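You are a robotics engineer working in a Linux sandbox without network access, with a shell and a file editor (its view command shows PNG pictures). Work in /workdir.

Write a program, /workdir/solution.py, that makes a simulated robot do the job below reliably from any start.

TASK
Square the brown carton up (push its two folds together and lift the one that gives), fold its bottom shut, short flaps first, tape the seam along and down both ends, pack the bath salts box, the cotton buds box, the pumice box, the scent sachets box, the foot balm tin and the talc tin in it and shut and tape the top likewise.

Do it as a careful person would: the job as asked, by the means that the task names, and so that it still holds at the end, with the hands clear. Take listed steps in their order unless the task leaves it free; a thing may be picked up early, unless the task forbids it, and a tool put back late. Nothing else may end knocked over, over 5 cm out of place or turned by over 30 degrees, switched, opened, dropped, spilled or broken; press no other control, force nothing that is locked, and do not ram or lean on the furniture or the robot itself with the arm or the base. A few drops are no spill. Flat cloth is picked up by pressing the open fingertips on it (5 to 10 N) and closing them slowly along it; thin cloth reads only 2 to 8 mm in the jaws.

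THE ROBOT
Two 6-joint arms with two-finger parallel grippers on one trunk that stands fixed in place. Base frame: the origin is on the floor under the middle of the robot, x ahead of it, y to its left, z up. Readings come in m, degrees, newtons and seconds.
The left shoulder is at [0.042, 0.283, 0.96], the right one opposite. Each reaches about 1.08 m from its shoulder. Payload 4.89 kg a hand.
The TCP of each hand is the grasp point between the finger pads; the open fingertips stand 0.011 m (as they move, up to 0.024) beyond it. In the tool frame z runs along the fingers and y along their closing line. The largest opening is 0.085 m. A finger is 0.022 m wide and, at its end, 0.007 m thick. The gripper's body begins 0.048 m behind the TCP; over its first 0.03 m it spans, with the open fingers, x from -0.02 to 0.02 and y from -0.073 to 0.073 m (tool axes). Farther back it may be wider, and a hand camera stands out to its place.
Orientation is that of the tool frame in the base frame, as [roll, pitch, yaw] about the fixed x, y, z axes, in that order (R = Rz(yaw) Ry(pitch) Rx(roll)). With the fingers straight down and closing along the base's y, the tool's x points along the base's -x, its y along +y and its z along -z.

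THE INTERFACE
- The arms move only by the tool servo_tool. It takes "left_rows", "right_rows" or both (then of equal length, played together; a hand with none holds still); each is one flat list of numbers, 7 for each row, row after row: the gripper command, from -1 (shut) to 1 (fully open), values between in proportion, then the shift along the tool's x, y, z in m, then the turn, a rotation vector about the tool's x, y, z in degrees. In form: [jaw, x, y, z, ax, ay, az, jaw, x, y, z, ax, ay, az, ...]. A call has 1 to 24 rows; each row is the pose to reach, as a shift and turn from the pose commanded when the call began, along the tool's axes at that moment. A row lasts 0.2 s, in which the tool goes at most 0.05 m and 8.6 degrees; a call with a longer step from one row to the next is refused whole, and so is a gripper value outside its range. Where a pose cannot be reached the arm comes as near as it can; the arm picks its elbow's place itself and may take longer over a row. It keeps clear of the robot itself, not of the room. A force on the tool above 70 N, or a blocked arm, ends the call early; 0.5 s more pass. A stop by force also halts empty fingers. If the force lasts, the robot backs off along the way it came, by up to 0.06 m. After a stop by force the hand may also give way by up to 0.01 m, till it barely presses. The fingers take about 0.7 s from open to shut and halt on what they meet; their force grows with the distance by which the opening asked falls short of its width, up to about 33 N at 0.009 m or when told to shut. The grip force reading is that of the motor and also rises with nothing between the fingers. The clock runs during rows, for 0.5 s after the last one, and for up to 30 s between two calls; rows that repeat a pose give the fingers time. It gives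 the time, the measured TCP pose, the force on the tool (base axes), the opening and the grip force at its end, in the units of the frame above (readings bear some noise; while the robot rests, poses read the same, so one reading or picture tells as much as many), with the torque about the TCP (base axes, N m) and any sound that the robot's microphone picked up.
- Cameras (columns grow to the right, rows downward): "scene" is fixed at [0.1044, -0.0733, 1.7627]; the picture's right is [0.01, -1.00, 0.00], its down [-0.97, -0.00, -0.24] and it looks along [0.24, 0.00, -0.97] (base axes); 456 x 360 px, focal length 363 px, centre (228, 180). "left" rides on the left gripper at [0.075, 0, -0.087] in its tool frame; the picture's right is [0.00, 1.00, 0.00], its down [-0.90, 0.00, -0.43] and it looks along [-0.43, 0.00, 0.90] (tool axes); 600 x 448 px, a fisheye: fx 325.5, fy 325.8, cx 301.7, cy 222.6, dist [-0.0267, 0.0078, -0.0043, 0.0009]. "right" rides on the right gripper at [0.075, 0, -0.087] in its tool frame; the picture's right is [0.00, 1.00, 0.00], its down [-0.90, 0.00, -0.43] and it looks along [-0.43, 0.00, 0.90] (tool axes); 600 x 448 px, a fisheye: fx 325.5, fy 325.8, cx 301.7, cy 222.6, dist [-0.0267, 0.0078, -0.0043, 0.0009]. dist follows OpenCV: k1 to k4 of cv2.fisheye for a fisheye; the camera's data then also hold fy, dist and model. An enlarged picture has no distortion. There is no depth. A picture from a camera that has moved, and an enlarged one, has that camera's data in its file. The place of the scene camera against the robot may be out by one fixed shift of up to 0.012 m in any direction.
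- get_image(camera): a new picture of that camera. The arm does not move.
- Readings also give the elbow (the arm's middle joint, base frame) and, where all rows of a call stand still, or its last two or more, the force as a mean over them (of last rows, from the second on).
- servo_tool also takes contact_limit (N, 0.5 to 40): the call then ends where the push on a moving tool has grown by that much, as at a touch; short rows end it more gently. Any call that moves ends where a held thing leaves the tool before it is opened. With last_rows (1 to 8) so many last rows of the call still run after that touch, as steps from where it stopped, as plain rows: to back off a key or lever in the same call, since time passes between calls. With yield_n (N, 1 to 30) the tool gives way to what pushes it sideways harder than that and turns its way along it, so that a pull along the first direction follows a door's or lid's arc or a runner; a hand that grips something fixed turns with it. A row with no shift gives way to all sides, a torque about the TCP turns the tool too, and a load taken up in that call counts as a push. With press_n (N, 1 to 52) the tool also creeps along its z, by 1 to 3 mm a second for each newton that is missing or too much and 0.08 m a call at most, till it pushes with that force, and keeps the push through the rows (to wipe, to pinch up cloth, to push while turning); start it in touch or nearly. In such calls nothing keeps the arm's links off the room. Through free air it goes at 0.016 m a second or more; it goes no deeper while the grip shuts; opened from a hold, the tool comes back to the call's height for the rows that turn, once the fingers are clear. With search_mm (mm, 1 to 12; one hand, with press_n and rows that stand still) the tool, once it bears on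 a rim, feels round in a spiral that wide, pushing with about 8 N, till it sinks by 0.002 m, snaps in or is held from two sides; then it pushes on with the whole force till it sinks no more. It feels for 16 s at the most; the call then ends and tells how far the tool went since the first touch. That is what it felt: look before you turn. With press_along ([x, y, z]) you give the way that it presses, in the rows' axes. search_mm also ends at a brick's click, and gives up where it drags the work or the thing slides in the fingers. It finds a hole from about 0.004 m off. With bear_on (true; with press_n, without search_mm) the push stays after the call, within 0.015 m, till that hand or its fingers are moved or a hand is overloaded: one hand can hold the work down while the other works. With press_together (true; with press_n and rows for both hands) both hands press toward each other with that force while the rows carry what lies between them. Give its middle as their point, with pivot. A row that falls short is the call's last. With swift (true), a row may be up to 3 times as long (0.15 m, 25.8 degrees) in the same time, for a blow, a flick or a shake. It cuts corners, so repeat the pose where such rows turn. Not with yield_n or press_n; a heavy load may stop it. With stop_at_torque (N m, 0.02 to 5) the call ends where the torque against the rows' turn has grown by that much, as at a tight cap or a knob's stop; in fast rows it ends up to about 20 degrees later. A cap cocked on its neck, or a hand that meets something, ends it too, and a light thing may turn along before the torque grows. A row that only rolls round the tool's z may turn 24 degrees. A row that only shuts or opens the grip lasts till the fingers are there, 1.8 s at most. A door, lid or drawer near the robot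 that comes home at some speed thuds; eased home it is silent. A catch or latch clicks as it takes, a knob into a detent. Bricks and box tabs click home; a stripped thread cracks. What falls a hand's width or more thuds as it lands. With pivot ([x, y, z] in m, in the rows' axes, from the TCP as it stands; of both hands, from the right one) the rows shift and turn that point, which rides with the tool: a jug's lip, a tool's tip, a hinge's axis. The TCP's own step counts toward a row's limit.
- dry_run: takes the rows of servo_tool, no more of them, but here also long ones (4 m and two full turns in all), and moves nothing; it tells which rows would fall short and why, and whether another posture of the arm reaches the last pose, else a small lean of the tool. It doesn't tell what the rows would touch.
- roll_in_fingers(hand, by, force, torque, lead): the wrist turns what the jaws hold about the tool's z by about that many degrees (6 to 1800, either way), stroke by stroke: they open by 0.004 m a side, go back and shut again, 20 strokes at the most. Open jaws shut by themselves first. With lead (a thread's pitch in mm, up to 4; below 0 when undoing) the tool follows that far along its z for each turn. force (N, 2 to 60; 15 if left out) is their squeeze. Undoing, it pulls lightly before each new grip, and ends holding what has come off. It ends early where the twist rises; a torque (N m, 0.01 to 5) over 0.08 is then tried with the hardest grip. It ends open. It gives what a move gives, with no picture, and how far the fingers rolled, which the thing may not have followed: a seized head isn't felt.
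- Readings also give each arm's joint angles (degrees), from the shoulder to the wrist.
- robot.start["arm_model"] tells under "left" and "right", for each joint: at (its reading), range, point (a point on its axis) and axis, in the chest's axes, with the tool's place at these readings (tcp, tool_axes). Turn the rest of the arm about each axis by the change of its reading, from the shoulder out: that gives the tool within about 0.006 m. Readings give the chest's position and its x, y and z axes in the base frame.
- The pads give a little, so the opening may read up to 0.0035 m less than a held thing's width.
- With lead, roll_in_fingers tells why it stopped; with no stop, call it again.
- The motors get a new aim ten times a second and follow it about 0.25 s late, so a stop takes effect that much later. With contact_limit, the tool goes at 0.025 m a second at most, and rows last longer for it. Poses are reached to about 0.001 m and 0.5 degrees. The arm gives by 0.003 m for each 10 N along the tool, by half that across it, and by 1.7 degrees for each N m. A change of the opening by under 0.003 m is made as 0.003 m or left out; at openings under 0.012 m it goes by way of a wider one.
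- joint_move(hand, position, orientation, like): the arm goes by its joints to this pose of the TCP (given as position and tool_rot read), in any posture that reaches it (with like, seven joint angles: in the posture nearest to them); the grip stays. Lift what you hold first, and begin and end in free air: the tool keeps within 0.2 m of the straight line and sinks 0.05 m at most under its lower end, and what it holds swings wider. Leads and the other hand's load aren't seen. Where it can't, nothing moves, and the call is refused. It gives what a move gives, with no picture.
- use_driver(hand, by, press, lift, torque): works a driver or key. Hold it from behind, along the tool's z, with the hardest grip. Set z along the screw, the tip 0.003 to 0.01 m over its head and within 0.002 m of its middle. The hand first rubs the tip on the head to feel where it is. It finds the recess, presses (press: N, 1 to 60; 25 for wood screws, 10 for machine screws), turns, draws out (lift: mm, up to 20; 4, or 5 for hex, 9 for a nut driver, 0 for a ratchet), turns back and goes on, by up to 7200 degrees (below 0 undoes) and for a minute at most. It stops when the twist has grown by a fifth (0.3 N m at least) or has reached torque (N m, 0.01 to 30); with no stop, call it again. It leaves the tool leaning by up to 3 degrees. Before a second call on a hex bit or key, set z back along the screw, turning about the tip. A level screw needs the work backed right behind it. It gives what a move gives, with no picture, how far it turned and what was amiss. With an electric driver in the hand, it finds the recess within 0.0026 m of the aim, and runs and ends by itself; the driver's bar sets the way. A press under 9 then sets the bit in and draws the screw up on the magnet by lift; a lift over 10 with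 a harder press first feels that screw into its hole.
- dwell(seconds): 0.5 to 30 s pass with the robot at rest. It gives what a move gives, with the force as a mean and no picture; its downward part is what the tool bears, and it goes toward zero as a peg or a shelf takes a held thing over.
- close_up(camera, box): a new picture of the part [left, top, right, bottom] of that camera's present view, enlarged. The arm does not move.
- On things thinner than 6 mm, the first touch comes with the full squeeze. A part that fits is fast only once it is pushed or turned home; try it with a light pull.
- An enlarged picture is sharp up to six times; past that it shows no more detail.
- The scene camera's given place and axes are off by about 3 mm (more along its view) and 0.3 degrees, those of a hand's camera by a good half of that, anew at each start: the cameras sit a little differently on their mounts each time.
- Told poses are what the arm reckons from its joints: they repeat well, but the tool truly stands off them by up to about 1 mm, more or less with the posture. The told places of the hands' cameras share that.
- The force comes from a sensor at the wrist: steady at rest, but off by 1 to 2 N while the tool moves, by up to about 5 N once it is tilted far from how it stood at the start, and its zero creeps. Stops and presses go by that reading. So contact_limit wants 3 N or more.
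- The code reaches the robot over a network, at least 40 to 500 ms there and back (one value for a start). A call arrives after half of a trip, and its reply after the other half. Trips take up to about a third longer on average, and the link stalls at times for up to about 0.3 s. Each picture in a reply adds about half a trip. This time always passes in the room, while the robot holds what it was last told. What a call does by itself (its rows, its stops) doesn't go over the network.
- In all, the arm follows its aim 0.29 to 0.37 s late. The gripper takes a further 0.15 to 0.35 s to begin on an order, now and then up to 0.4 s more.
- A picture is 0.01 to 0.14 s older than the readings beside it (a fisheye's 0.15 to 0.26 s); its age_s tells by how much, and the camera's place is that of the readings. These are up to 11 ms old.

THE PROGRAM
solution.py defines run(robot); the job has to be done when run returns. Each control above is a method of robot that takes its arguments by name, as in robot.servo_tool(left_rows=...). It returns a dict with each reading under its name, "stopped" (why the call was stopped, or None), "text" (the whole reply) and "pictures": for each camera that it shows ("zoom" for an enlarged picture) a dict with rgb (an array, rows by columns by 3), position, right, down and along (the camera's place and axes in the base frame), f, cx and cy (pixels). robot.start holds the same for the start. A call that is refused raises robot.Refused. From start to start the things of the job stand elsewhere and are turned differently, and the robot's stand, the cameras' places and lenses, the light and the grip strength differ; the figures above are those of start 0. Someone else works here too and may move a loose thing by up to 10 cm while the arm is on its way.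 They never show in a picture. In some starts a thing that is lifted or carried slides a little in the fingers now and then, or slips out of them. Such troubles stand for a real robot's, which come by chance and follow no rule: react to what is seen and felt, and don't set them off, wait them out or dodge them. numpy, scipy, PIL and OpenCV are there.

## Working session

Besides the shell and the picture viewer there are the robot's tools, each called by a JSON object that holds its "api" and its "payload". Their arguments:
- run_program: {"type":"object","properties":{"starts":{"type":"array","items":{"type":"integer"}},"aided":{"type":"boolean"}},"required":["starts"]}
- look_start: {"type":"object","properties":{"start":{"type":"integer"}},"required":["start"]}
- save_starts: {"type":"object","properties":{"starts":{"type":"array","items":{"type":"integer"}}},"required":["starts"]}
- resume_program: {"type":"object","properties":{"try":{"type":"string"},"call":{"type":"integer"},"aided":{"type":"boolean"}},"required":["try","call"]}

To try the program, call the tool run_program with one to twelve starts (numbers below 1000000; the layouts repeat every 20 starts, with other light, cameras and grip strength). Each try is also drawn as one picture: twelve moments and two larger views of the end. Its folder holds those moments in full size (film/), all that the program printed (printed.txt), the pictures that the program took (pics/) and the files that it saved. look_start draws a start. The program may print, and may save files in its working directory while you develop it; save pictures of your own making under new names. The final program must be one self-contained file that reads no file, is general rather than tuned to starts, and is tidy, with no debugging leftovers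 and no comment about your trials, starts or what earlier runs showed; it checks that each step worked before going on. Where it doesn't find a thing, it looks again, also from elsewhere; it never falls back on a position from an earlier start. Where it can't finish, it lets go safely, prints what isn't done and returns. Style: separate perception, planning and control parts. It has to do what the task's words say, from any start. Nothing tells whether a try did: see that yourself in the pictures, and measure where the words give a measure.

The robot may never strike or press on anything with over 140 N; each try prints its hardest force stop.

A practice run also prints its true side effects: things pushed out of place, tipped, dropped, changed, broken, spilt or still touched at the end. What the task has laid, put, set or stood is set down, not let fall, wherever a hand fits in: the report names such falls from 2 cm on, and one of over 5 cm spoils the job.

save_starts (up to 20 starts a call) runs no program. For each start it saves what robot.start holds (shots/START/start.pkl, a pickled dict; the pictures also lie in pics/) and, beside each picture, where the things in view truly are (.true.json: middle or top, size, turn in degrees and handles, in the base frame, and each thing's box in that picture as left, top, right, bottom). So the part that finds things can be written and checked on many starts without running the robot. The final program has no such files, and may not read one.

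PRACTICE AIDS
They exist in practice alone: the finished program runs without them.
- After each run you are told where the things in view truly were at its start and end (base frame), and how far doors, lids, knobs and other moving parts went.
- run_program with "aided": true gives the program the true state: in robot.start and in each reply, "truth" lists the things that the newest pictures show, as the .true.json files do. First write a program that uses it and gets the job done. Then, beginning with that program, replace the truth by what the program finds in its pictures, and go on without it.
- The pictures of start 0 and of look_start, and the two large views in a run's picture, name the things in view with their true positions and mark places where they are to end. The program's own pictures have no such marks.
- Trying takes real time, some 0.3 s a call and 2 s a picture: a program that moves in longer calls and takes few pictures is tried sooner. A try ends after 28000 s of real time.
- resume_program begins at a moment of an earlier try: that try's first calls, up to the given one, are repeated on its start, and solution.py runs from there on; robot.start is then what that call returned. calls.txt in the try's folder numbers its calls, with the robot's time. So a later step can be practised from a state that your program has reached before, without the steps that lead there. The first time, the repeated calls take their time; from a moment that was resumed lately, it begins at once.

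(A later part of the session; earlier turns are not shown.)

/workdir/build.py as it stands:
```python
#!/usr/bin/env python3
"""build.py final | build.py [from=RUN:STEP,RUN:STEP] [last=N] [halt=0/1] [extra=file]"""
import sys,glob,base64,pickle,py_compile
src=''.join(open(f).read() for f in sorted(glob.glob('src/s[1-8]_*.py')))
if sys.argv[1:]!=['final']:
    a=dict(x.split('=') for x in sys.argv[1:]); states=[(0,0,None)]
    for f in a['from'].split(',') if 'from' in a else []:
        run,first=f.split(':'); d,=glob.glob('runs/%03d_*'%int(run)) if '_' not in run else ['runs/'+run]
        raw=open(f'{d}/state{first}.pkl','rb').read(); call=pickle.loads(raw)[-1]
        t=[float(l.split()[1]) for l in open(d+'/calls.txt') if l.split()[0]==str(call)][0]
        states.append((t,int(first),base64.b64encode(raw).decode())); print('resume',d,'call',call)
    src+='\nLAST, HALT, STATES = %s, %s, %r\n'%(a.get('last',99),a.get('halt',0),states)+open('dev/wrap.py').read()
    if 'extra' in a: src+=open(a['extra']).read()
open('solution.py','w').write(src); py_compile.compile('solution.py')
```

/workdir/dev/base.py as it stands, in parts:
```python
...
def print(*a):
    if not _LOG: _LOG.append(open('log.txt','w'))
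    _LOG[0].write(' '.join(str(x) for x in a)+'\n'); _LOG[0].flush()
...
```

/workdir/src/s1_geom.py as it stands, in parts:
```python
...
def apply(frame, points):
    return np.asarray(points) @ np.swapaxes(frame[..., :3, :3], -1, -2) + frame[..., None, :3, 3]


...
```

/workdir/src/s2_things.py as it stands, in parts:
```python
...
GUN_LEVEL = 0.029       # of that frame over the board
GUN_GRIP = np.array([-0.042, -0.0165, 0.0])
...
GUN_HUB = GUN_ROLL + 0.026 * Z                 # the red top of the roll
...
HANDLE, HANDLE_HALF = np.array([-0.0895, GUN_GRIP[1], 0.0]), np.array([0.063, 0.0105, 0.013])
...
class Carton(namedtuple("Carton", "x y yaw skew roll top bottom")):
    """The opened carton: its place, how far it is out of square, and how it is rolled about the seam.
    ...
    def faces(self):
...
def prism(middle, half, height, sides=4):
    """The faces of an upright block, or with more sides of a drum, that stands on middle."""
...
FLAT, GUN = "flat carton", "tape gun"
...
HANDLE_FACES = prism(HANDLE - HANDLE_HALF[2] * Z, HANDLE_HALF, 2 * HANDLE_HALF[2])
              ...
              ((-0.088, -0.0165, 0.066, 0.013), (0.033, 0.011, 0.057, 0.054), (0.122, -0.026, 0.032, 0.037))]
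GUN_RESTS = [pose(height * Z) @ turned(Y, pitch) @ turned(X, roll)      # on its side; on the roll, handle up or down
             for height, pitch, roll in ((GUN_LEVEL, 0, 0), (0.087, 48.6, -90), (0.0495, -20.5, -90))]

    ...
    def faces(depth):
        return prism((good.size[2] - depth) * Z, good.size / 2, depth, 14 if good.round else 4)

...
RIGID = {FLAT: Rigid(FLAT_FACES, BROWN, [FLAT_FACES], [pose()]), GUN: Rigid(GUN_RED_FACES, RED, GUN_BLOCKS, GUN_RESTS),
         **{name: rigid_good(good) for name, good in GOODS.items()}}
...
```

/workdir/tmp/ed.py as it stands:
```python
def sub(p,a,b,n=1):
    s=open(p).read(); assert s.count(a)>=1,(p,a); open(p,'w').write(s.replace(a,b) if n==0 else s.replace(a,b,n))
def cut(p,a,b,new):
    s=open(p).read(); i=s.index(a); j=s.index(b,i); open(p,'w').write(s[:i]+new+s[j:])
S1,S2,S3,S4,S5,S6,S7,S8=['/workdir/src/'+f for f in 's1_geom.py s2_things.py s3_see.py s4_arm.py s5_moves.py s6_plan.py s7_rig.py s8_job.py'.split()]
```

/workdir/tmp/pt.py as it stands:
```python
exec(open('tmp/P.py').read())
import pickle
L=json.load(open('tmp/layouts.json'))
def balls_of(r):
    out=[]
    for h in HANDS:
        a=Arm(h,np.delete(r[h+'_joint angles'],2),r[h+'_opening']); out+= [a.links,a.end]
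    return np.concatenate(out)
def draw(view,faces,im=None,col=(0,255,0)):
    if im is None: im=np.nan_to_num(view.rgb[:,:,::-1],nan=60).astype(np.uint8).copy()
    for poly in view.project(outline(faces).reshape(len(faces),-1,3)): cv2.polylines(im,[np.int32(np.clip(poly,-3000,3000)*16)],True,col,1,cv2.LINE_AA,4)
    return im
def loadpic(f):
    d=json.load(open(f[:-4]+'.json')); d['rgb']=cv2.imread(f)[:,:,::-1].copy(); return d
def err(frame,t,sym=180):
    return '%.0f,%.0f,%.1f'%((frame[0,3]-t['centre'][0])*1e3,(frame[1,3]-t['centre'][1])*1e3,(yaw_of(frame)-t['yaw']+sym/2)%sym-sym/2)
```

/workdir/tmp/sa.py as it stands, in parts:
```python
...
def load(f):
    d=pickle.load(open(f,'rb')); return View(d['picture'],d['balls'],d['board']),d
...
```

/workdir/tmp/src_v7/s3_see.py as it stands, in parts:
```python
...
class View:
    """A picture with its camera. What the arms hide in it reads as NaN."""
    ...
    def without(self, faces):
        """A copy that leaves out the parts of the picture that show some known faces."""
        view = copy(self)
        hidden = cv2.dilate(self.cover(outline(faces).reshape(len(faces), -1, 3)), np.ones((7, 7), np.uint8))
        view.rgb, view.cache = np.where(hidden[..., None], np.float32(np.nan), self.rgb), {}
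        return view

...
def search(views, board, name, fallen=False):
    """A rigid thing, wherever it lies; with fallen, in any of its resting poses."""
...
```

```bash
cd /workdir && cat tmp/g3.py tmp/fg.py; cat src/s3_see.py
```

```text
import sys,pickle,numpy as np,cv2
fs=sys.argv[1:]
ims=[]
for f in fs:
    d=pickle.load(open('runs/'+f+'.pkl','rb')); im=np.ascontiguousarray(d['picture']['rgb'][:,:,::-1])
    cv2.putText(im,f,(5,15),0,0.5,(0,255,255),1); ims.append(im)
while len(ims)%3: ims.append(0*ims[0])
cv2.imwrite('tmp/m2.png',np.vstack([np.hstack(ims[i:i+3]) for i in range(0,len(ims),3)]))
exec(open('tmp/pt.py').read())
def test(fs):
    ds=[pickle.load(open('runs/%s.pkl'%f,'rb')) for f in fs]; B=ds[0]['board']
    V=[View(d['picture'],d['balls'],B) for d in ds]
    d=ds[0]; faces=[apply(f,b) for n,f in d['frames'].items() if n!=GUN for b in RIGID[n].blocks]+[Carton(*d['carton']).faces()]
    V=[v.without(np.concatenate(faces)) for v in V]
    t=[t for d in ds for t in d['truth'] if 'gun' in t['name']]
    out=[]
    for rest in GUN_RESTS:
        f=search_resting(V,B,GUN,rest); out.append('%.2f %.2f %s'%(f.support,f.merit,err(f.thing,t[0],360) if t else np.round(f.thing[:2,3]*1e3)))
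    print(fs[0],ds[0]['who'][-22:],len(fs),' | '.join(out))
import glob
for run,lo,hi in (('046_start4',102,135),('046_start6',87,115),('046_start1',139,166),('043_start4',96,112),('046_start1',57,64),('046_start4',59,81)):
    fs=[f[5:-4] for f in sorted(glob.glob(f'runs/{run}/v*.pkl')) if lo<=int(f[-8:-4])<=hi]
    G=[]; 
    for f in fs:
        w=pickle.load(open('runs/%s.pkl'%f,'rb'))['who']; n=4 if 'scan' in w else 2
        if 'look' not in w: continue
        if G and len(G[-1][1])<G[-1][0] and G[-1][0]==n: G[-1][1].append(f)
        else: G.append((n,[f]))
    for n,g in G:
        if len(g)==n and pickle.load(open('runs/%s.pkl'%g[0],'rb'))['carton']: test(g)
# ======================================================================================
# Perception
# ======================================================================================

CHROMA = np.array([[1, 0], [-0.5, 0.866], [-0.5, -0.866]], np.float32)
COARSE, FINE = np.array([0.04, 0.025, 0.012]), np.array([0.012, 0.006, 0.004, 0.004])    # how far edges are sought, round by round
Found = namedtuple("Found", "thing support merit")    # support: the share of its outline that the pictures bear out
SURE, CERTAIN = 0.62, 0.78      # support from which a thing counts as found where it is sought, and where not


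class View:
    """A picture with its camera. What the arms hide in it reads as NaN."""

    def __init__(self, picture, balls=np.zeros((0, 4)), board=None):
        self.origin = np.array(picture["position"], float)
        self.axes = Rotation.from_matrix(np.column_stack([picture[axis] for axis in ("right", "down", "along")])).as_matrix()
        self.focal = np.array([picture["f"], picture.get("fy", picture["f"])])
        self.centre = np.array([picture["cx"], picture["cy"]]) - 0.5
        self.warp = picture["dist"] if picture.get("model") == "fisheye" else None
        self.rgb = cv2.GaussianBlur(np.float32(picture["rgb"]), (0, 0), 0.7)
        self.tint, self.grey, self.cache = np.zeros(2, np.float32), 130.0, {}
        hidden = np.uint8(self.rgb.max(-1) < 12) | self.cover(self.rims(balls))
        self.rgb[cv2.dilate(hidden, np.ones((5, 5), np.uint8)) > 0] = np.nan
        if board is not None:
            self.balance(board)

    def project(self, points):
        local = (points - self.origin) @ self.axes
        if self.warp is None:
            return self.centre + self.focal * local[..., :2] / np.maximum(local[..., 2:], 0.01)
        aside = np.linalg.norm(local[..., :2], axis=-1, keepdims=True) + 1e-9
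        angle = np.minimum(np.arctan2(aside, local[..., 2:]), 1.9)
        angle = angle * (1 + sum(k * angle ** (2 * power + 2) for power, k in enumerate(self.warp)))
        return self.centre + self.focal * angle * local[..., :2] / aside

    def rims(self, balls):
        """The outlines of those balls that lie before the camera, as rings of directions."""
        away = balls[:, :3] - self.origin
        distance = np.linalg.norm(away, axis=-1)
        before = (distance > balls[:, 3] + 0.01) & (away @ self.axes[:, 2] > 0.1 * distance)
        ahead, spread = unit(away[before])[:, None], (balls[:, 3] / distance)[before, None, None]
        first, angles = unit(np.cross(ahead, (0.3, 0.9, 0.1))), np.arange(0, 360, 30)[:, None]
        ring = first * cos(angles) + np.cross(ahead, first) * sin(angles)
        return self.origin + ahead * np.sqrt(1 - spread ** 2) + ring * spread

    def cover(self, polygons):
        mask = np.zeros(self.rgb.shape[:2], np.uint8)
        for polygon in np.int32(np.clip(self.project(polygons), -3000, 3000) * 16):
            cv2.fillPoly(mask, [polygon], 1, shift=4)
        return mask

    def without(self, faces):
        """A copy that leaves out the parts of the picture that show some known faces."""
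        view = copy(self)
        hidden = cv2.dilate(self.cover(outline(faces).reshape(len(faces), -1, 3)), np.ones((7, 7), np.uint8))
        view.rgb, view.cache = np.where(hidden[..., None], np.float32(np.nan), self.rgb), {}
        return view

    def balance(self, board):
        """Take the grey board as the measure of the light's colour and strength."""
        colours = self.colours(apply(board, grid(BOARD_HALF - 0.01, 0.015))).reshape(-1, 3)
        colours = colours[np.linalg.norm(np.nan_to_num(chroma(colours), nan=1), axis=-1) < 0.08]
        if len(colours) > 30:
            self.tint, self.grey = np.median(chroma(colours), 0), np.median(colours)
            self.cache.clear()

    def colours(self, points):
        return sample(self.rgb, self.project(points))

    def likeness(self, colour):
        """An image of how much each pixel is of a colour, from 0 to 1; gloss may turn it white."""
        if colour not in self.cache:
            if colour.hue is None:
                value = 1.6 - self.rgb.mean(-1) / 140
            else:
                along, off = np.moveaxis((chroma(self.rgb) - self.tint) @ np.float32(turned(Z, colour.hue)[:2, :2]), -1, 0)
                value = (along - np.abs(off) * colour.strict) / colour.depth
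            if colour.glossy:
                value = np.maximum(value, 0) + np.clip((self.rgb.min(-1) - self.grey - 25) / max(215 - self.grey, 40), 0, 1)
            self.cache[colour] = np.float32(np.clip(value, 0, 1))
        return self.cache[colour]

    def edges(self, points, colour, reach):
        """Seek the thing's edge across the outline of a model, given as points round each face.

        Gives which points were used, their normals in metres for each pixel, and the gaps (NaN: no edge).
        """
        pixels = self.project(points)
        normals = unit(np.gradient(pixels, axis=2)[..., ::-1] * (1, -1) + 1e-9).reshape(-1, 2)
        pixels, mask = pixels.reshape(-1, 2), np.float32(self.cover(points.reshape(len(points), -1, 3)))
        sides = sample(mask, pixels - 2.5 * normals) - sample(mask, pixels + 2.5 * normals)
        image = self.likeness(colour)
        used = np.flatnonzero((np.abs(np.nan_to_num(sides)) > 0.9) & np.isfinite(sample(image, pixels)))
        if not len(used):
            return used, np.zeros((0, 2)), np.zeros(0)
        normals = normals[used] * np.sign(sides[used])[:, None]
        scale = np.linalg.norm(points.reshape(-1, 3)[used] - self.origin, axis=-1)[:, None] / self.focal[0]
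        shares = np.linspace(-1, 1, 41)
        places = pixels[used, None] + (shares * reach / scale)[..., None] * normals[:, None]
        width = (np.maximum(1.5, reach / scale / 20) * normals)[:, None]
        drops = np.max([np.nan_to_num(sample(each, places - width) - sample(each, places + width))
                        for each in (image, self.likeness(colour._replace(glossy=False)))], 0)
        best = np.argmax(drops * (1 - 0.4 * np.abs(shares)), -1)
        strong = drops[np.arange(len(used)), best] > 0.2
        return used, normals * scale, np.where(strong, shares[best] * reach, np.nan)


def chroma(rgb):
    return rgb @ CHROMA / (rgb.sum(-1, keepdims=True) + 12)


def sample(image, pixels):
    places = np.float32(pixels).reshape(-1, pixels.shape[-2], 2)
    values = cv2.remap(image, places, None, cv2.INTER_LINEAR, borderValue=(np.nan,) * 3)
    return values.reshape(pixels.shape[:-1] + image.shape[2:])


def grid(half, step):
    """Points on a level rectangle round the origin."""
    xs, ys = np.meshgrid(np.arange(-half[0], half[0] + 1e-6, step), np.arange(-half[1], half[1] + 1e-6, step), indexing="ij")
    return np.stack([xs, ys, 0 * xs], -1)


def fit(views, faces_at, values, colour, reaches):
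    """Move a model onto the edges in some pictures. Its values are x, y and any number of angles."""
    values = np.array(values, float)
    steps = np.diag([0.001, 0.001] + [0.5] * (len(values) - 2))
    for reach in reaches:
        points = outline(faces_at(values))
        nudged = np.array([outline(faces_at(values + step)).reshape(-1, 3) for step in steps])
        lengths = np.linalg.norm(np.gradient(points, axis=2), axis=-1).ravel()
        parts = []
        for view in views:
            used, normals, gaps = view.edges(points, colour, reach)
            motion = view.project(nudged[:, used]) - view.project(points.reshape(-1, 3)[used])
            parts.append(np.column_stack([lengths[used], gaps, (motion * normals).sum(-1).T]))
        parts = np.concatenate(parts)
        in_view, parts = parts[:, 0].sum(), parts[np.isfinite(parts[:, 1])]
        weights, gaps, slopes = parts[:, 0], parts[:, 1], parts[:, 2:]
        change, left = np.zeros(len(values)), 0 * gaps
        for _ in range(4):
            weighted = slopes * (weights / (1 + (4 * left / reach) ** 2))[:, None]
            change = np.linalg.solve(weighted.T @ slopes + 2e-9 * np.eye(len(values)), weighted.T @ gaps)
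            left = gaps - slopes @ change
        values += change @ steps
    met = weights[np.abs(left) < 0.0018 + 0.3 * reach].sum()
    return Found(values, met / (in_view + 0.03), met - (in_view - met) / 2)


def best_fit(views, faces_at, starts, colour):
    """Fit roughly from each of the starts, then finely from the best of them."""
    if len(starts) > 1:
        reaches = np.minimum(COARSE, np.linalg.norm(np.ptp(faces_at(starts[0]), axis=(0, 1))) / 6)
        rough = sorted((fit(views, faces_at, start, colour, reaches) for start in starts), key=lambda found: -found.merit)
        starts = [found.thing for found in rough[:4]]
    return max((fit(views, faces_at, start, colour, FINE) for start in starts), key=lambda found: found.merit)


def find_rigid(views, faces, colour, frames):
    """Find a rigid thing, beginning at some likely frames in which it rests alike."""
    rest = np.linalg.inv(placed(*frames[0][:2, 3], 0, yaw_of(frames[0]))) @ frames[0]

    def frame_at(values):
        return placed(values[0], values[1], 0, values[2]) @ rest

    starts = [(*frame[:2, 3], yaw_of(frame @ np.linalg.inv(rest))) for frame in frames]
    found = best_fit(views, lambda values: apply(frame_at(values), faces), starts, colour)
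    return found._replace(thing=frame_at(found.thing))


def densest(views, colour, area, half, size, count=1):
    """The places in a level area where the pictures show most of a colour over a patch of some size."""
    points = apply(area, grid(half, size / 12))
    seen = np.array([sample(view.likeness(colour._replace(glossy=False)), view.project(points)) for view in views])
    steepness = np.isfinite(seen) * np.array([unit(view.origin - points)[..., 2] ** 4 for view in views])
    share = np.nansum(seen * steepness, 0) / (steepness.sum(0) + 0.1)
    share, places = cv2.blur(np.float32(share), (12, 12), borderType=cv2.BORDER_CONSTANT), []
    for _ in range(count):
        places.append(points[np.unravel_index(np.argmax(share), share.shape)])
        share[np.linalg.norm(points - places[-1], axis=-1) < size / 2] = 0
    return places


def around(frame, alongs=(0,), acrosses=(0,), yaws=(0,)):
    return [frame @ placed(x, y, 0, yaw) for x, y, yaw in product(alongs, acrosses, yaws)]


def search_flat(views, area, half):
    """The flat carton in a level area, not yet knowing which fold gives."""
    place, = densest(views, BROWN, area, half, 0.22)
    return find_rigid(views, FLAT_FACES, BROWN, around(pose(place), (-0.04, 0.04), (-0.04, 0.04), range(0, 180, 30)))


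def giving_fold_ahead(views, flat):
    """Turn the flat carton's frame so that the slots between the upper flaps lie at its +x."""
    def darkness(x):
        points = [[(x + shift, side * y, 3 * CARD) for y in np.linspace(0.062, 0.118, 12)]
                  for shift in np.linspace(-0.012, 0.012, 25) for side in (1, -1)]
        lines = np.array([np.nan_to_num(view.colours(apply(flat, points)).mean(-1), nan=np.inf) for view in views])
        lines = np.median(lines, -1).reshape(len(views), -1, 2)
        usual = np.median(lines, 1)
        return np.sum(1 - lines.min(1)[np.isfinite(usual)] / usual[np.isfinite(usual)])

    slot = HALF_LENGTH - HALF_WIDTH
    return flat if darkness(slot) >= darkness(-slot) else flat @ turned(Z, 180)


def find_board(views, flat):
    """The dark board under the flat carton."""
    guess = flat @ turned(Z, 90 if flat[0, 1] > 0 else -90)
    return find_rigid(views, BOARD_FACES, DARK, around(guess, (-0.05, 0, 0.05), np.arange(-0.18, 0.19, 0.06), (-12, 0, 12)))


def search_resting(views, board, name, rest):
    """The gun or a good in one of its resting poses, on the board or on the table just beside it."""
    faces, colour = rigid_faces(name, rest), RIGID[name].colour
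    if name == GUN:
        marks, yaws = [(HANDLE, 0.04, 3)] + [(GUN_ROLL + 0.026 * Z, 0.055, 1)] * int(upright(rest)), range(0, 360, 20)
    else:
        marks = [(GOODS[name].size[2] * Z, GOODS[name].size[1], 4)]
        yaws = range(0, 180 if upright(rest) else 360, 180 if upright(rest) and GOODS[name].round else 30)
    frames = []
    for point, size, count in marks:
        mark = apply(rest, [point])[0]
        places = densest(views, colour, board @ pose((0.025, 0, mark[2])), BOARD_HALF + (0.09 if name == GUN else 0.04), size, count)
        frames += [placed(*place, yaw) @ pose(-mark) @ rest for place in places for yaw in yaws]
    found = find_rigid(views, faces, colour, frames)
    if (np.abs(np.linalg.inv(board) @ found.thing)[:2, 3] < BOARD_HALF + 0.012).all():
        return found
    return find_rigid(views, faces, colour, [pose((TABLE_Z - BOARD_Z) * Z) @ found.thing])


def search(views, board, name, fallen=False):
    """A rigid thing, wherever it lies; with fallen, in any of its resting poses."""
    if name == FLAT:
        return search_flat(views, board, BOARD_HALF)
    found = search_resting(views, board, name, RIGID[name].rests[0])
    others = [search_resting(views, board, name, rest) for rest in RIGID[name].rests[1:] if fallen and found.support < CERTAIN]
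    return max([found] + others, key=lambda each: each.merit * (1.15 if each is found else 1))


class Gauge:
    """Tells from the left hand's pictures of its handle how the held gun has slid since the first of them."""

    PLACES = np.array([-0.045, -0.06, -0.075, -0.09])      # where the handle's width is read, from the grip
    TOP = GUN_GRIP + HANDLE_HALF[2] * Z

    def __init__(self, view, gun):
        self.gun = np.linalg.inv(pose(view.origin, view.axes)) @ gun
        self.first = self.readings(view, 0.025, 0.02)

    def colours(self, view, points):
        return np.moveaxis(view.colours(apply(pose(view.origin, view.axes) @ self.gun, self.TOP + points)), -1, 0)

    def border(self, view, start, across, steps, inside, weights=1.0):
        lines = start + steps[:, None] * across + np.linspace(-0.007, 0.007, 15)[:, None, None] * np.cross(Z, across)
        signal = inside(*self.colours(view, lines))
        drop = np.maximum(np.nan_to_num(signal[:, :-16] - signal[:, 16:]), 0).mean(0) * weights
        return np.average(steps[8:-8], weights=np.maximum(drop, 1e-3) ** 6)

    def readings(self, view, likely, spread):
        """Where the handle seems to end, and how near to the camera it seems at some places."""
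        along, across = np.arange(0.008, 0.04, 0.00005), np.arange(0.006, 0.016, 0.00005)
        end = self.border(view, 0 * X, X, along, lambda r, g, b: 0.8 * np.log(b + 6) - np.log(g + 6),
                          1 / (1 + ((along[8:-8] - likely) / spread) ** 2))
        widths = [sum(self.border(view, x * X, side, across, lambda r, g, b: np.maximum(r - 1.15 * g, 0)) for side in (Y, -Y))
                  for x in self.PLACES]
        return np.append(end, np.log(widths) * (np.linalg.inv(self.gun)[2, 3] - 0.008))

    def slide(self, view):
        """The likeliest slide and turn of the gun between the pads."""
        red, green, _ = self.colours(view, np.arange(-0.02, -0.09, -0.001)[:, None] * X + np.outer((-0.005, 0, 0.005), Y)[:, None])
        gone = 0.001 * (red < 1.3 * green + 3).all(0).sum()
        if gone > 0.008:
            return pose((0.02 + gone) * X)
        change = self.readings(view, self.first[0], 0.007) - self.first
        effects = np.vstack([(1, 1.3, 0.03), np.column_stack([0 * self.PLACES, 1 + 0 * self.PLACES, self.PLACES]), np.eye(3)])
        spreads = np.array([0.001] + [0.002] * len(self.PLACES) + [0.0015, 0.0015, 0.08])
        along, rise, slope = np.linalg.lstsq(effects / spreads[:, None], np.append(change, (0, 0, 0)) / spreads, rcond=None)[0]
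        return pose(GUN_GRIP + (along, 0, rise)) @ turned(Y, -np.degrees(slope)) @ pose(-GUN_GRIP)


def tape_seen(views, carton):
    """The shares of the seam and of the upper parts of both end walls whose colour shows tape."""
    def shows(view, point, normal):
        line = apply(carton.mouth(), point + np.outer((-0.01, -0.006, 0.006, 0.01, -0.05, -0.045, 0.045, 0.05), Y))
        middle, sides = np.median(chroma(view.colours(line)).reshape(2, 4, 2), 1)
        return unit(view.origin - line[0]) @ carton.mouth()[:3, :3] @ normal > 0.25 and np.linalg.norm(middle - sides) > 0.03

    parts = [(np.linspace((-0.1, 0, CARD), (0.1, 0, CARD), 11), Z)]
    parts += [(end * (HALF_LENGTH + CARD) - np.outer(np.linspace(0.01, 0.04, 6), Z), end) for end in (X, -X)]
    return [np.mean([any(shows(view, point, normal) for view in views) for point in points]) for points, normal in parts]


def find_carton(views, carton, wide=False):
    """The opened carton near where it is thought to be; its skew is sought while no flap holds it."""
    count = 3 if any(carton.top + carton.bottom) else 4

    def carton_at(values):
        return Carton(*values, *carton[count:])

    shifts = product((-0.1, -0.05, 0, 0.05, 0.1), (-0.1, -0.05, 0, 0.05, 0.1), (-15, 15)) if wide else [(0, 0, 0)] * 2
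    starts = [np.add(carton[:count], (*shift, 0)[:count]) for shift in shifts]
    found = best_fit(views, lambda values: carton_at(values).faces(), starts, BROWN)
    return found._replace(thing=carton_at(found.thing))
```

```bash
cd /workdir && ls runs/049_start4/v01[23]*.pkl | tr '\n' ' '; python3 tmp/g3.py 049_start4/v0124 049_start4/v0126 049_start4/v0128 049_start4/v0131 049_start4/v0134 049_start4/v0136 2>&1 | tail -1; python3 - <<'E'
import pickle
for r,c in (('049_start4',126),('049_start8',164),('049_start16',123),('049_start8',226)):
    v=pickle.load(open(f'/workdir/runs/{r}/v{c:04d}.pkl','rb')); print([t for t in v['truth'] if 'gun' in t['name']])
E
```

```text
runs/049_start4/v0124.pkl runs/049_start4/v0126.pkl runs/049_start4/v0128.pkl runs/049_start4/v0129.pkl runs/049_start4/v0131.pkl runs/049_start4/v0132.pkl runs/049_start4/v0134.pkl runs/049_start4/v0136.pkl runs/049_start4/v0138.pkl runs/049_start4/v0139.pkl [{'name': 'red tape gun', 'centre': [0.474, 0.533, 0.792], 'size': [0.307, 0.125, 0.058], 'yaw': -14.0, 'tilt': 90, 'foot_top_z': [0.665, 0.92], 'handles': [[0.386, 0.555, 0.764]]}]
[{'name': 'red tape gun', 'centre': [0.408, 0.517, 0.796], 'size': [0.307, 0.125, 0.058], 'yaw': -12.0, 'tilt': 90, 'foot_top_z': [0.679, 0.913], 'handles': [[0.317, 0.537, 0.775]]}]
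[{'name': 'red tape gun', 'centre': [0.51, 0.518, 0.796], 'size': [0.307, 0.125, 0.058], 'yaw': -13.0, 'tilt': 90, 'foot_top_z': [0.68, 0.913], 'handles': [[0.42, 0.539, 0.776]]}]
[{'name': 'red tape gun', 'centre': [0.582, 0.474, 0.835], 'size': [0.307, 0.125, 0.058], 'yaw': -20.0, 'tilt': 90, 'foot_top_z': [0.679, 0.991], 'handles': [[0.536, 0.491, 0.916]]}]
```

View /workdir/tmp/m2.png

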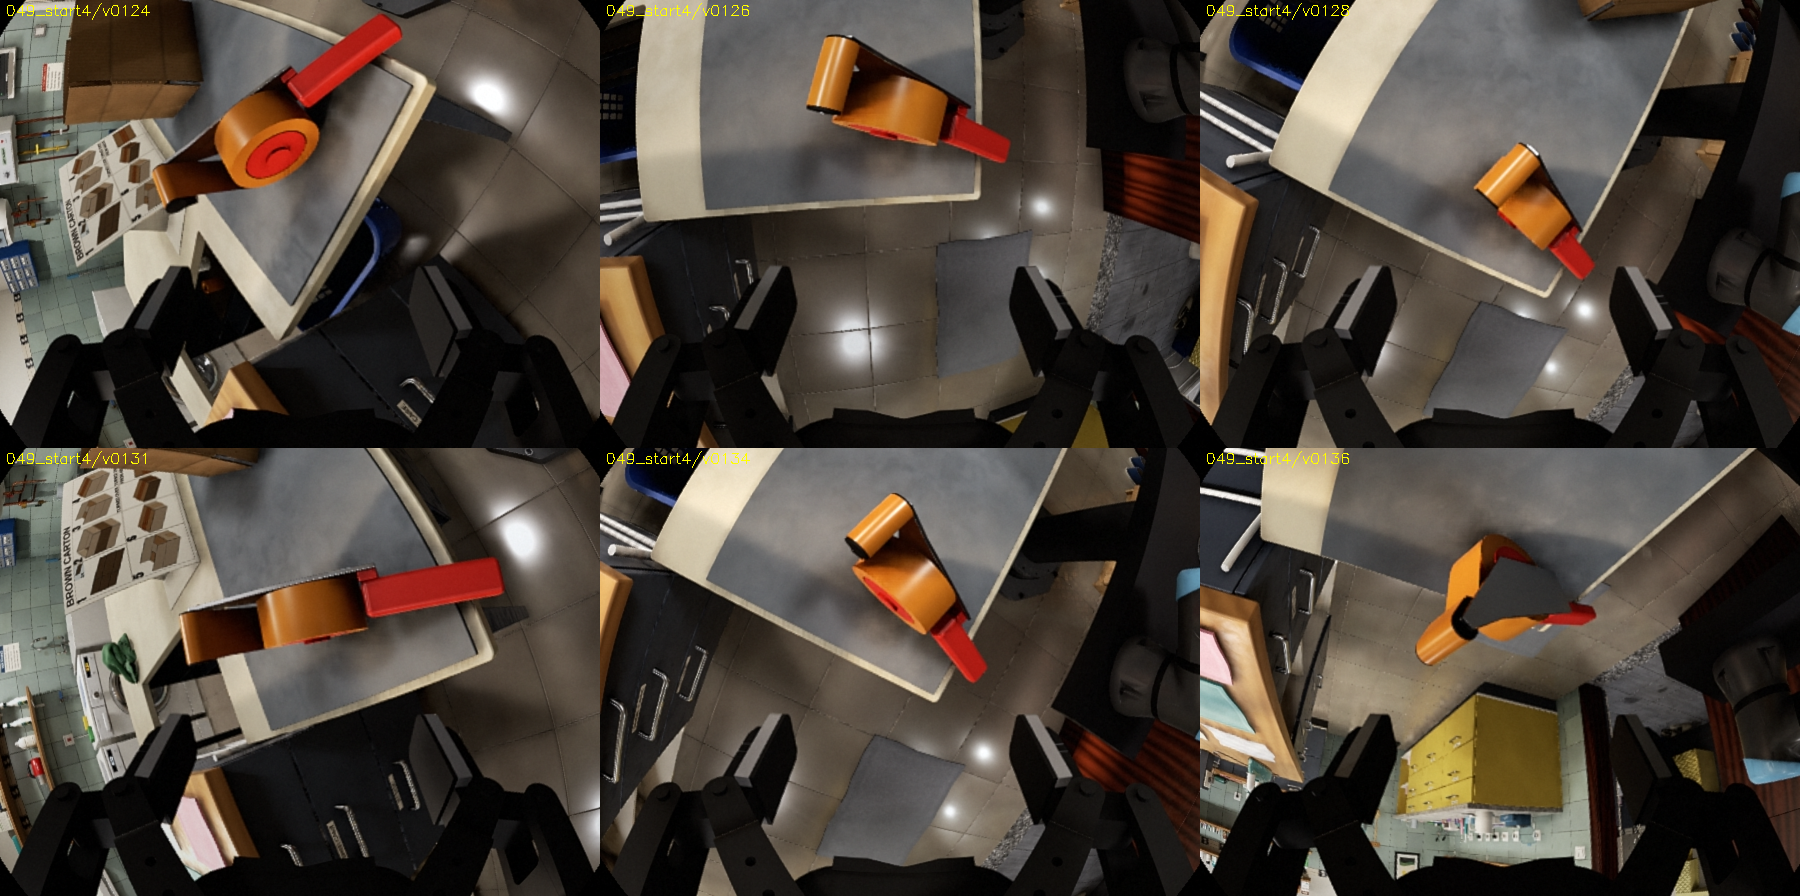

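```bash
cd /workdir && cat tmp/fg2.py | head -20; cat tmp/P.py; cat > tmp/fg3.py <<'E'
exec(open('tmp/pt.py').read())
import glob
def views(fs):
    ds=[pickle.load(open('runs/%s.pkl'%f,'rb')) for f in fs]; B=ds[0]['board']
    V=[View(d['picture'],d['balls'],B) for d in ds]
    d=ds[0]; faces=[apply(f,b) for n,f in d['frames'].items() if n!=GUN for b in RIGID[n].blocks]+[Carton(*d['carton']).faces()]
    return [v.without(np.concatenate(faces)) for v in V],B,[t for d in ds for t in d['truth'] if 'gun' in t['name']]
cases=[('049_start4',124,126),('049_start4',128,129,131,132),('049_start4',134,136),('049_start8',162,164),('049_start8',224,226),('049_start16',121,123),('049_start16',176,178),('049_start16',186,188),('049_start8',178,180),('048_start9',417,419),('048_start15',164,166),('049_start4',103,105)]
for hz in (0.013,0.0155,0.017):
    HANDLE_HALF[2]=hz; HANDLE_FACES=prism(HANDLE-HANDLE_HALF[2]*Z,HANDLE_HALF,2*hz); RIGID[GUN]=RIGID[GUN]._replace(faces=np.concatenate([HANDLE_FACES,prism(GUN_HUB,(0.037,0.037),0.0,14)]))
    print('hz',hz)
    for run,*cs in cases:
        try: V,B,t=views([f'{run}/v{c:04d}' for c in cs])
        except Exception as e: print(run,cs,'?'); continue
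        f=search(V,B,GUN,True); print('  ',run,cs[0],'sup %.2f merit %.2f z %.0f/%.0f'%(f.support,f.merit,f.thing[2,3]*1e3,t[0]['centre'][2]*1e3),err(f.thing,t[0],360))
E
python3 - <<'E'
exec(open('/workdir/tmp/ed.py').read())
sub(S2,'''      # on its side; on the roll, handle up or down
             for height, pitch, roll in ((GUN_LEVEL, 0, 0), (0.087, 48.6, -90), (0.0495, -20.5, -90))]''','''      # on its side; on the roll, handle up or down
             for height, pitch, roll in ((GUN_LEVEL, 0, 0), (0.087, 48.6, -90), (0.0485, -20.5, -90), (0.044, -25, -90))]''')
sub(S3,'TOP = GUN_GRIP + HANDLE_HALF[2] * Z','TOP = GUN_GRIP + 0.013 * Z     # below the rounding of its edges')
E
./build.py; OMP_NUM_THREADS=1 python3 tmp/fg3.py
```

```text
exec(open('tmp/pt.py').read()); import glob,sys
for run in sorted(glob.glob('runs/04[345]_*'))[int(sys.argv[1])::2]:
    fs=sorted(glob.glob(run+'/v*.pkl')); D=[pickle.load(open(f,'rb')) for f in fs]; out=[]
    sv=[d for d in D[:6] if 'survey' in d['who'] and d['picture'].get('model')=='fisheye' or 'scan' in d['who']][:4]
    B=D[7]['board']; groups=[('s',sv)]
    for a,b in zip(D,D[1:]):
        if a['who']==b['who'] and ('tape/locate/' in a['who'] or 'inspect' in a['who']) and any('gun' in t['name'] for t in a['truth']) and np.linalg.norm(np.subtract(a['picture']['position'],a['frames'][GUN][:3,3]))<0.38 and a is not groups[-1][1][-1]: groups.append(('l',[a,b]))
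    for d in D:
        if 'take_gun/confirm' in d['who']: groups.append(('c',[d]))
    for kind,g in groups[:7]:
        t=[t for d in g for t in d['truth'] if 'gun' in t['name']]
        if not t: continue
        V=[View(d['picture'],d['balls'],B) for d in g]
        f=find_rigid(V,GUN_RED_FACES,RED,[g[0]['frames'][GUN]]) if kind=='c' else search(V,B,GUN)
        out.append('%s %.2f %s'%(kind,f.support,err(f.thing,t[0],360)))
    print(run[5:],' | '.join(out))
import glob
for f in sorted(glob.glob("/workdir/src/s[1-8]_*.py")): exec(compile(open(f).read(),f,"exec"))
import json,time
np.set_printoptions(precision=3,suppress=True,linewidth=170)
hz 0.013
   049_start4 124 sup 0.78 merit 1.19 z 792/792 1,1,-1.0
   049_start4 128 sup 0.75 merit 2.20 z 792/792 7,1,-0.3
   049_start4 134 sup 0.57 merit 0.60 z 792/792 15,-5,-1.4
   049_start8 162 sup 0.73 merit 0.79 z 797/796 2,5,-0.9
   049_start8 224 sup 0.83 merit 1.07 z 835/835 3,6,0.4
   049_start16 121 sup 0.78 merit 1.13 z 796/796 3,4,-0.3
   049_start16 176 sup 0.88 merit 1.71 z 835/835 3,4,1.0
   049_start16 186 sup 0.95 merit 2.84 z 777/777 -0,-2,0.2
049_start8 [178, 180] ?
   048_start9 417 sup 0.92 merit 2.60 z 777/777 1,-2,-0.1
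   048_start15 164 sup 0.85 merit 2.13 z 777/777 1,0,-0.3
   049_start4 103 sup 0.70 merit 1.79 z 777/777 -2,-2,-0.6
hz 0.0155
   049_start4 124 sup 0.78 merit 1.22 z 792/792 1,-2,-1.2
   049_start4 128 sup 0.75 merit 2.27 z 792/792 4,-1,-0.3
   049_start4 134 sup 0.62 merit 0.74 z 792/792 13,-7,-1.7
   049_start8 162 sup 0.81 merit 0.95 z 797/796 2,2,-1.7
   049_start8 224 sup 0.91 merit 1.20 z 835/835 3,3,0.3
   049_start16 121 sup 0.86 merit 1.41 z 796/796 3,1,-0.4
   049_start16 176 sup 0.93 merit 1.87 z 835/835 1,2,1.0
   049_start16 186 sup 0.95 merit 2.92 z 777/777 0,-2,0.3
049_start8 [178, 180] ?
   048_start9 417 sup 0.92 merit 2.61 z 777/777 1,-2,0.0
   048_start15 164 sup 0.88 merit 2.24 z 777/777 1,-0,-0.1
   049_start4 103 sup 0.68 merit 1.69 z 777/777 -2,-2,-0.6
hz 0.017
   049_start4 124 sup 0.82 merit 1.30 z 792/792 1,-3,-1.0
   049_start4 128 sup 0.80 merit 2.54 z 792/792 4,-2,-0.4
   049_start4 134 sup 0.68 merit 0.93 z 792/792 11,-8,-1.5
   049_start8 162 sup 0.80 merit 0.98 z 797/796 2,2,-1.4
   049_start8 224 sup 0.91 merit 1.27 z 835/835 2,2,0.3
   049_start16 121 sup 0.84 merit 1.41 z 796/796 2,0,-0.4
   049_start16 176 sup 0.91 merit 1.93 z 835/835 -0,1,0.8
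   049_start16 186 sup 0.94 merit 2.84 z 777/777 0,-2,0.3
049_start8 [178, 180] ?
   048_start9 417 sup 0.94 merit 2.77 z 777/777 1,-2,-0.0
   048_start15 164 sup 0.87 merit 2.26 z 777/777 1,-0,-0.1
   049_start4 103 sup 0.64 merit 1.53 z 777/777 -2,-2,-0.7
```

```bash
cd /workdir && grep -n "HANDLE_HALF" src/*.py && wc -l src/*.py
```

```text
src/s2_things.py:27:HANDLE, HANDLE_HALF = np.array([-0.0895, GUN_GRIP[1], 0.0]), np.array([0.063, 0.0105, 0.013])
src/s2_things.py:108:HANDLE_FACES = prism(HANDLE - HANDLE_HALF[2] * Z, HANDLE_HALF, 2 * HANDLE_HALF[2])
src/s5_moves.py:356:    width = 2 * HANDLE_HALF[2] if name == GUN else GOODS[name].size[2]
    96 src/s1_geom.py
   140 src/s2_things.py
   307 src/s3_see.py
   164 src/s4_arm.py
   368 src/s5_moves.py
   274 src/s6_plan.py
   181 src/s7_rig.py
   649 src/s8_job.py
  2179 total
```

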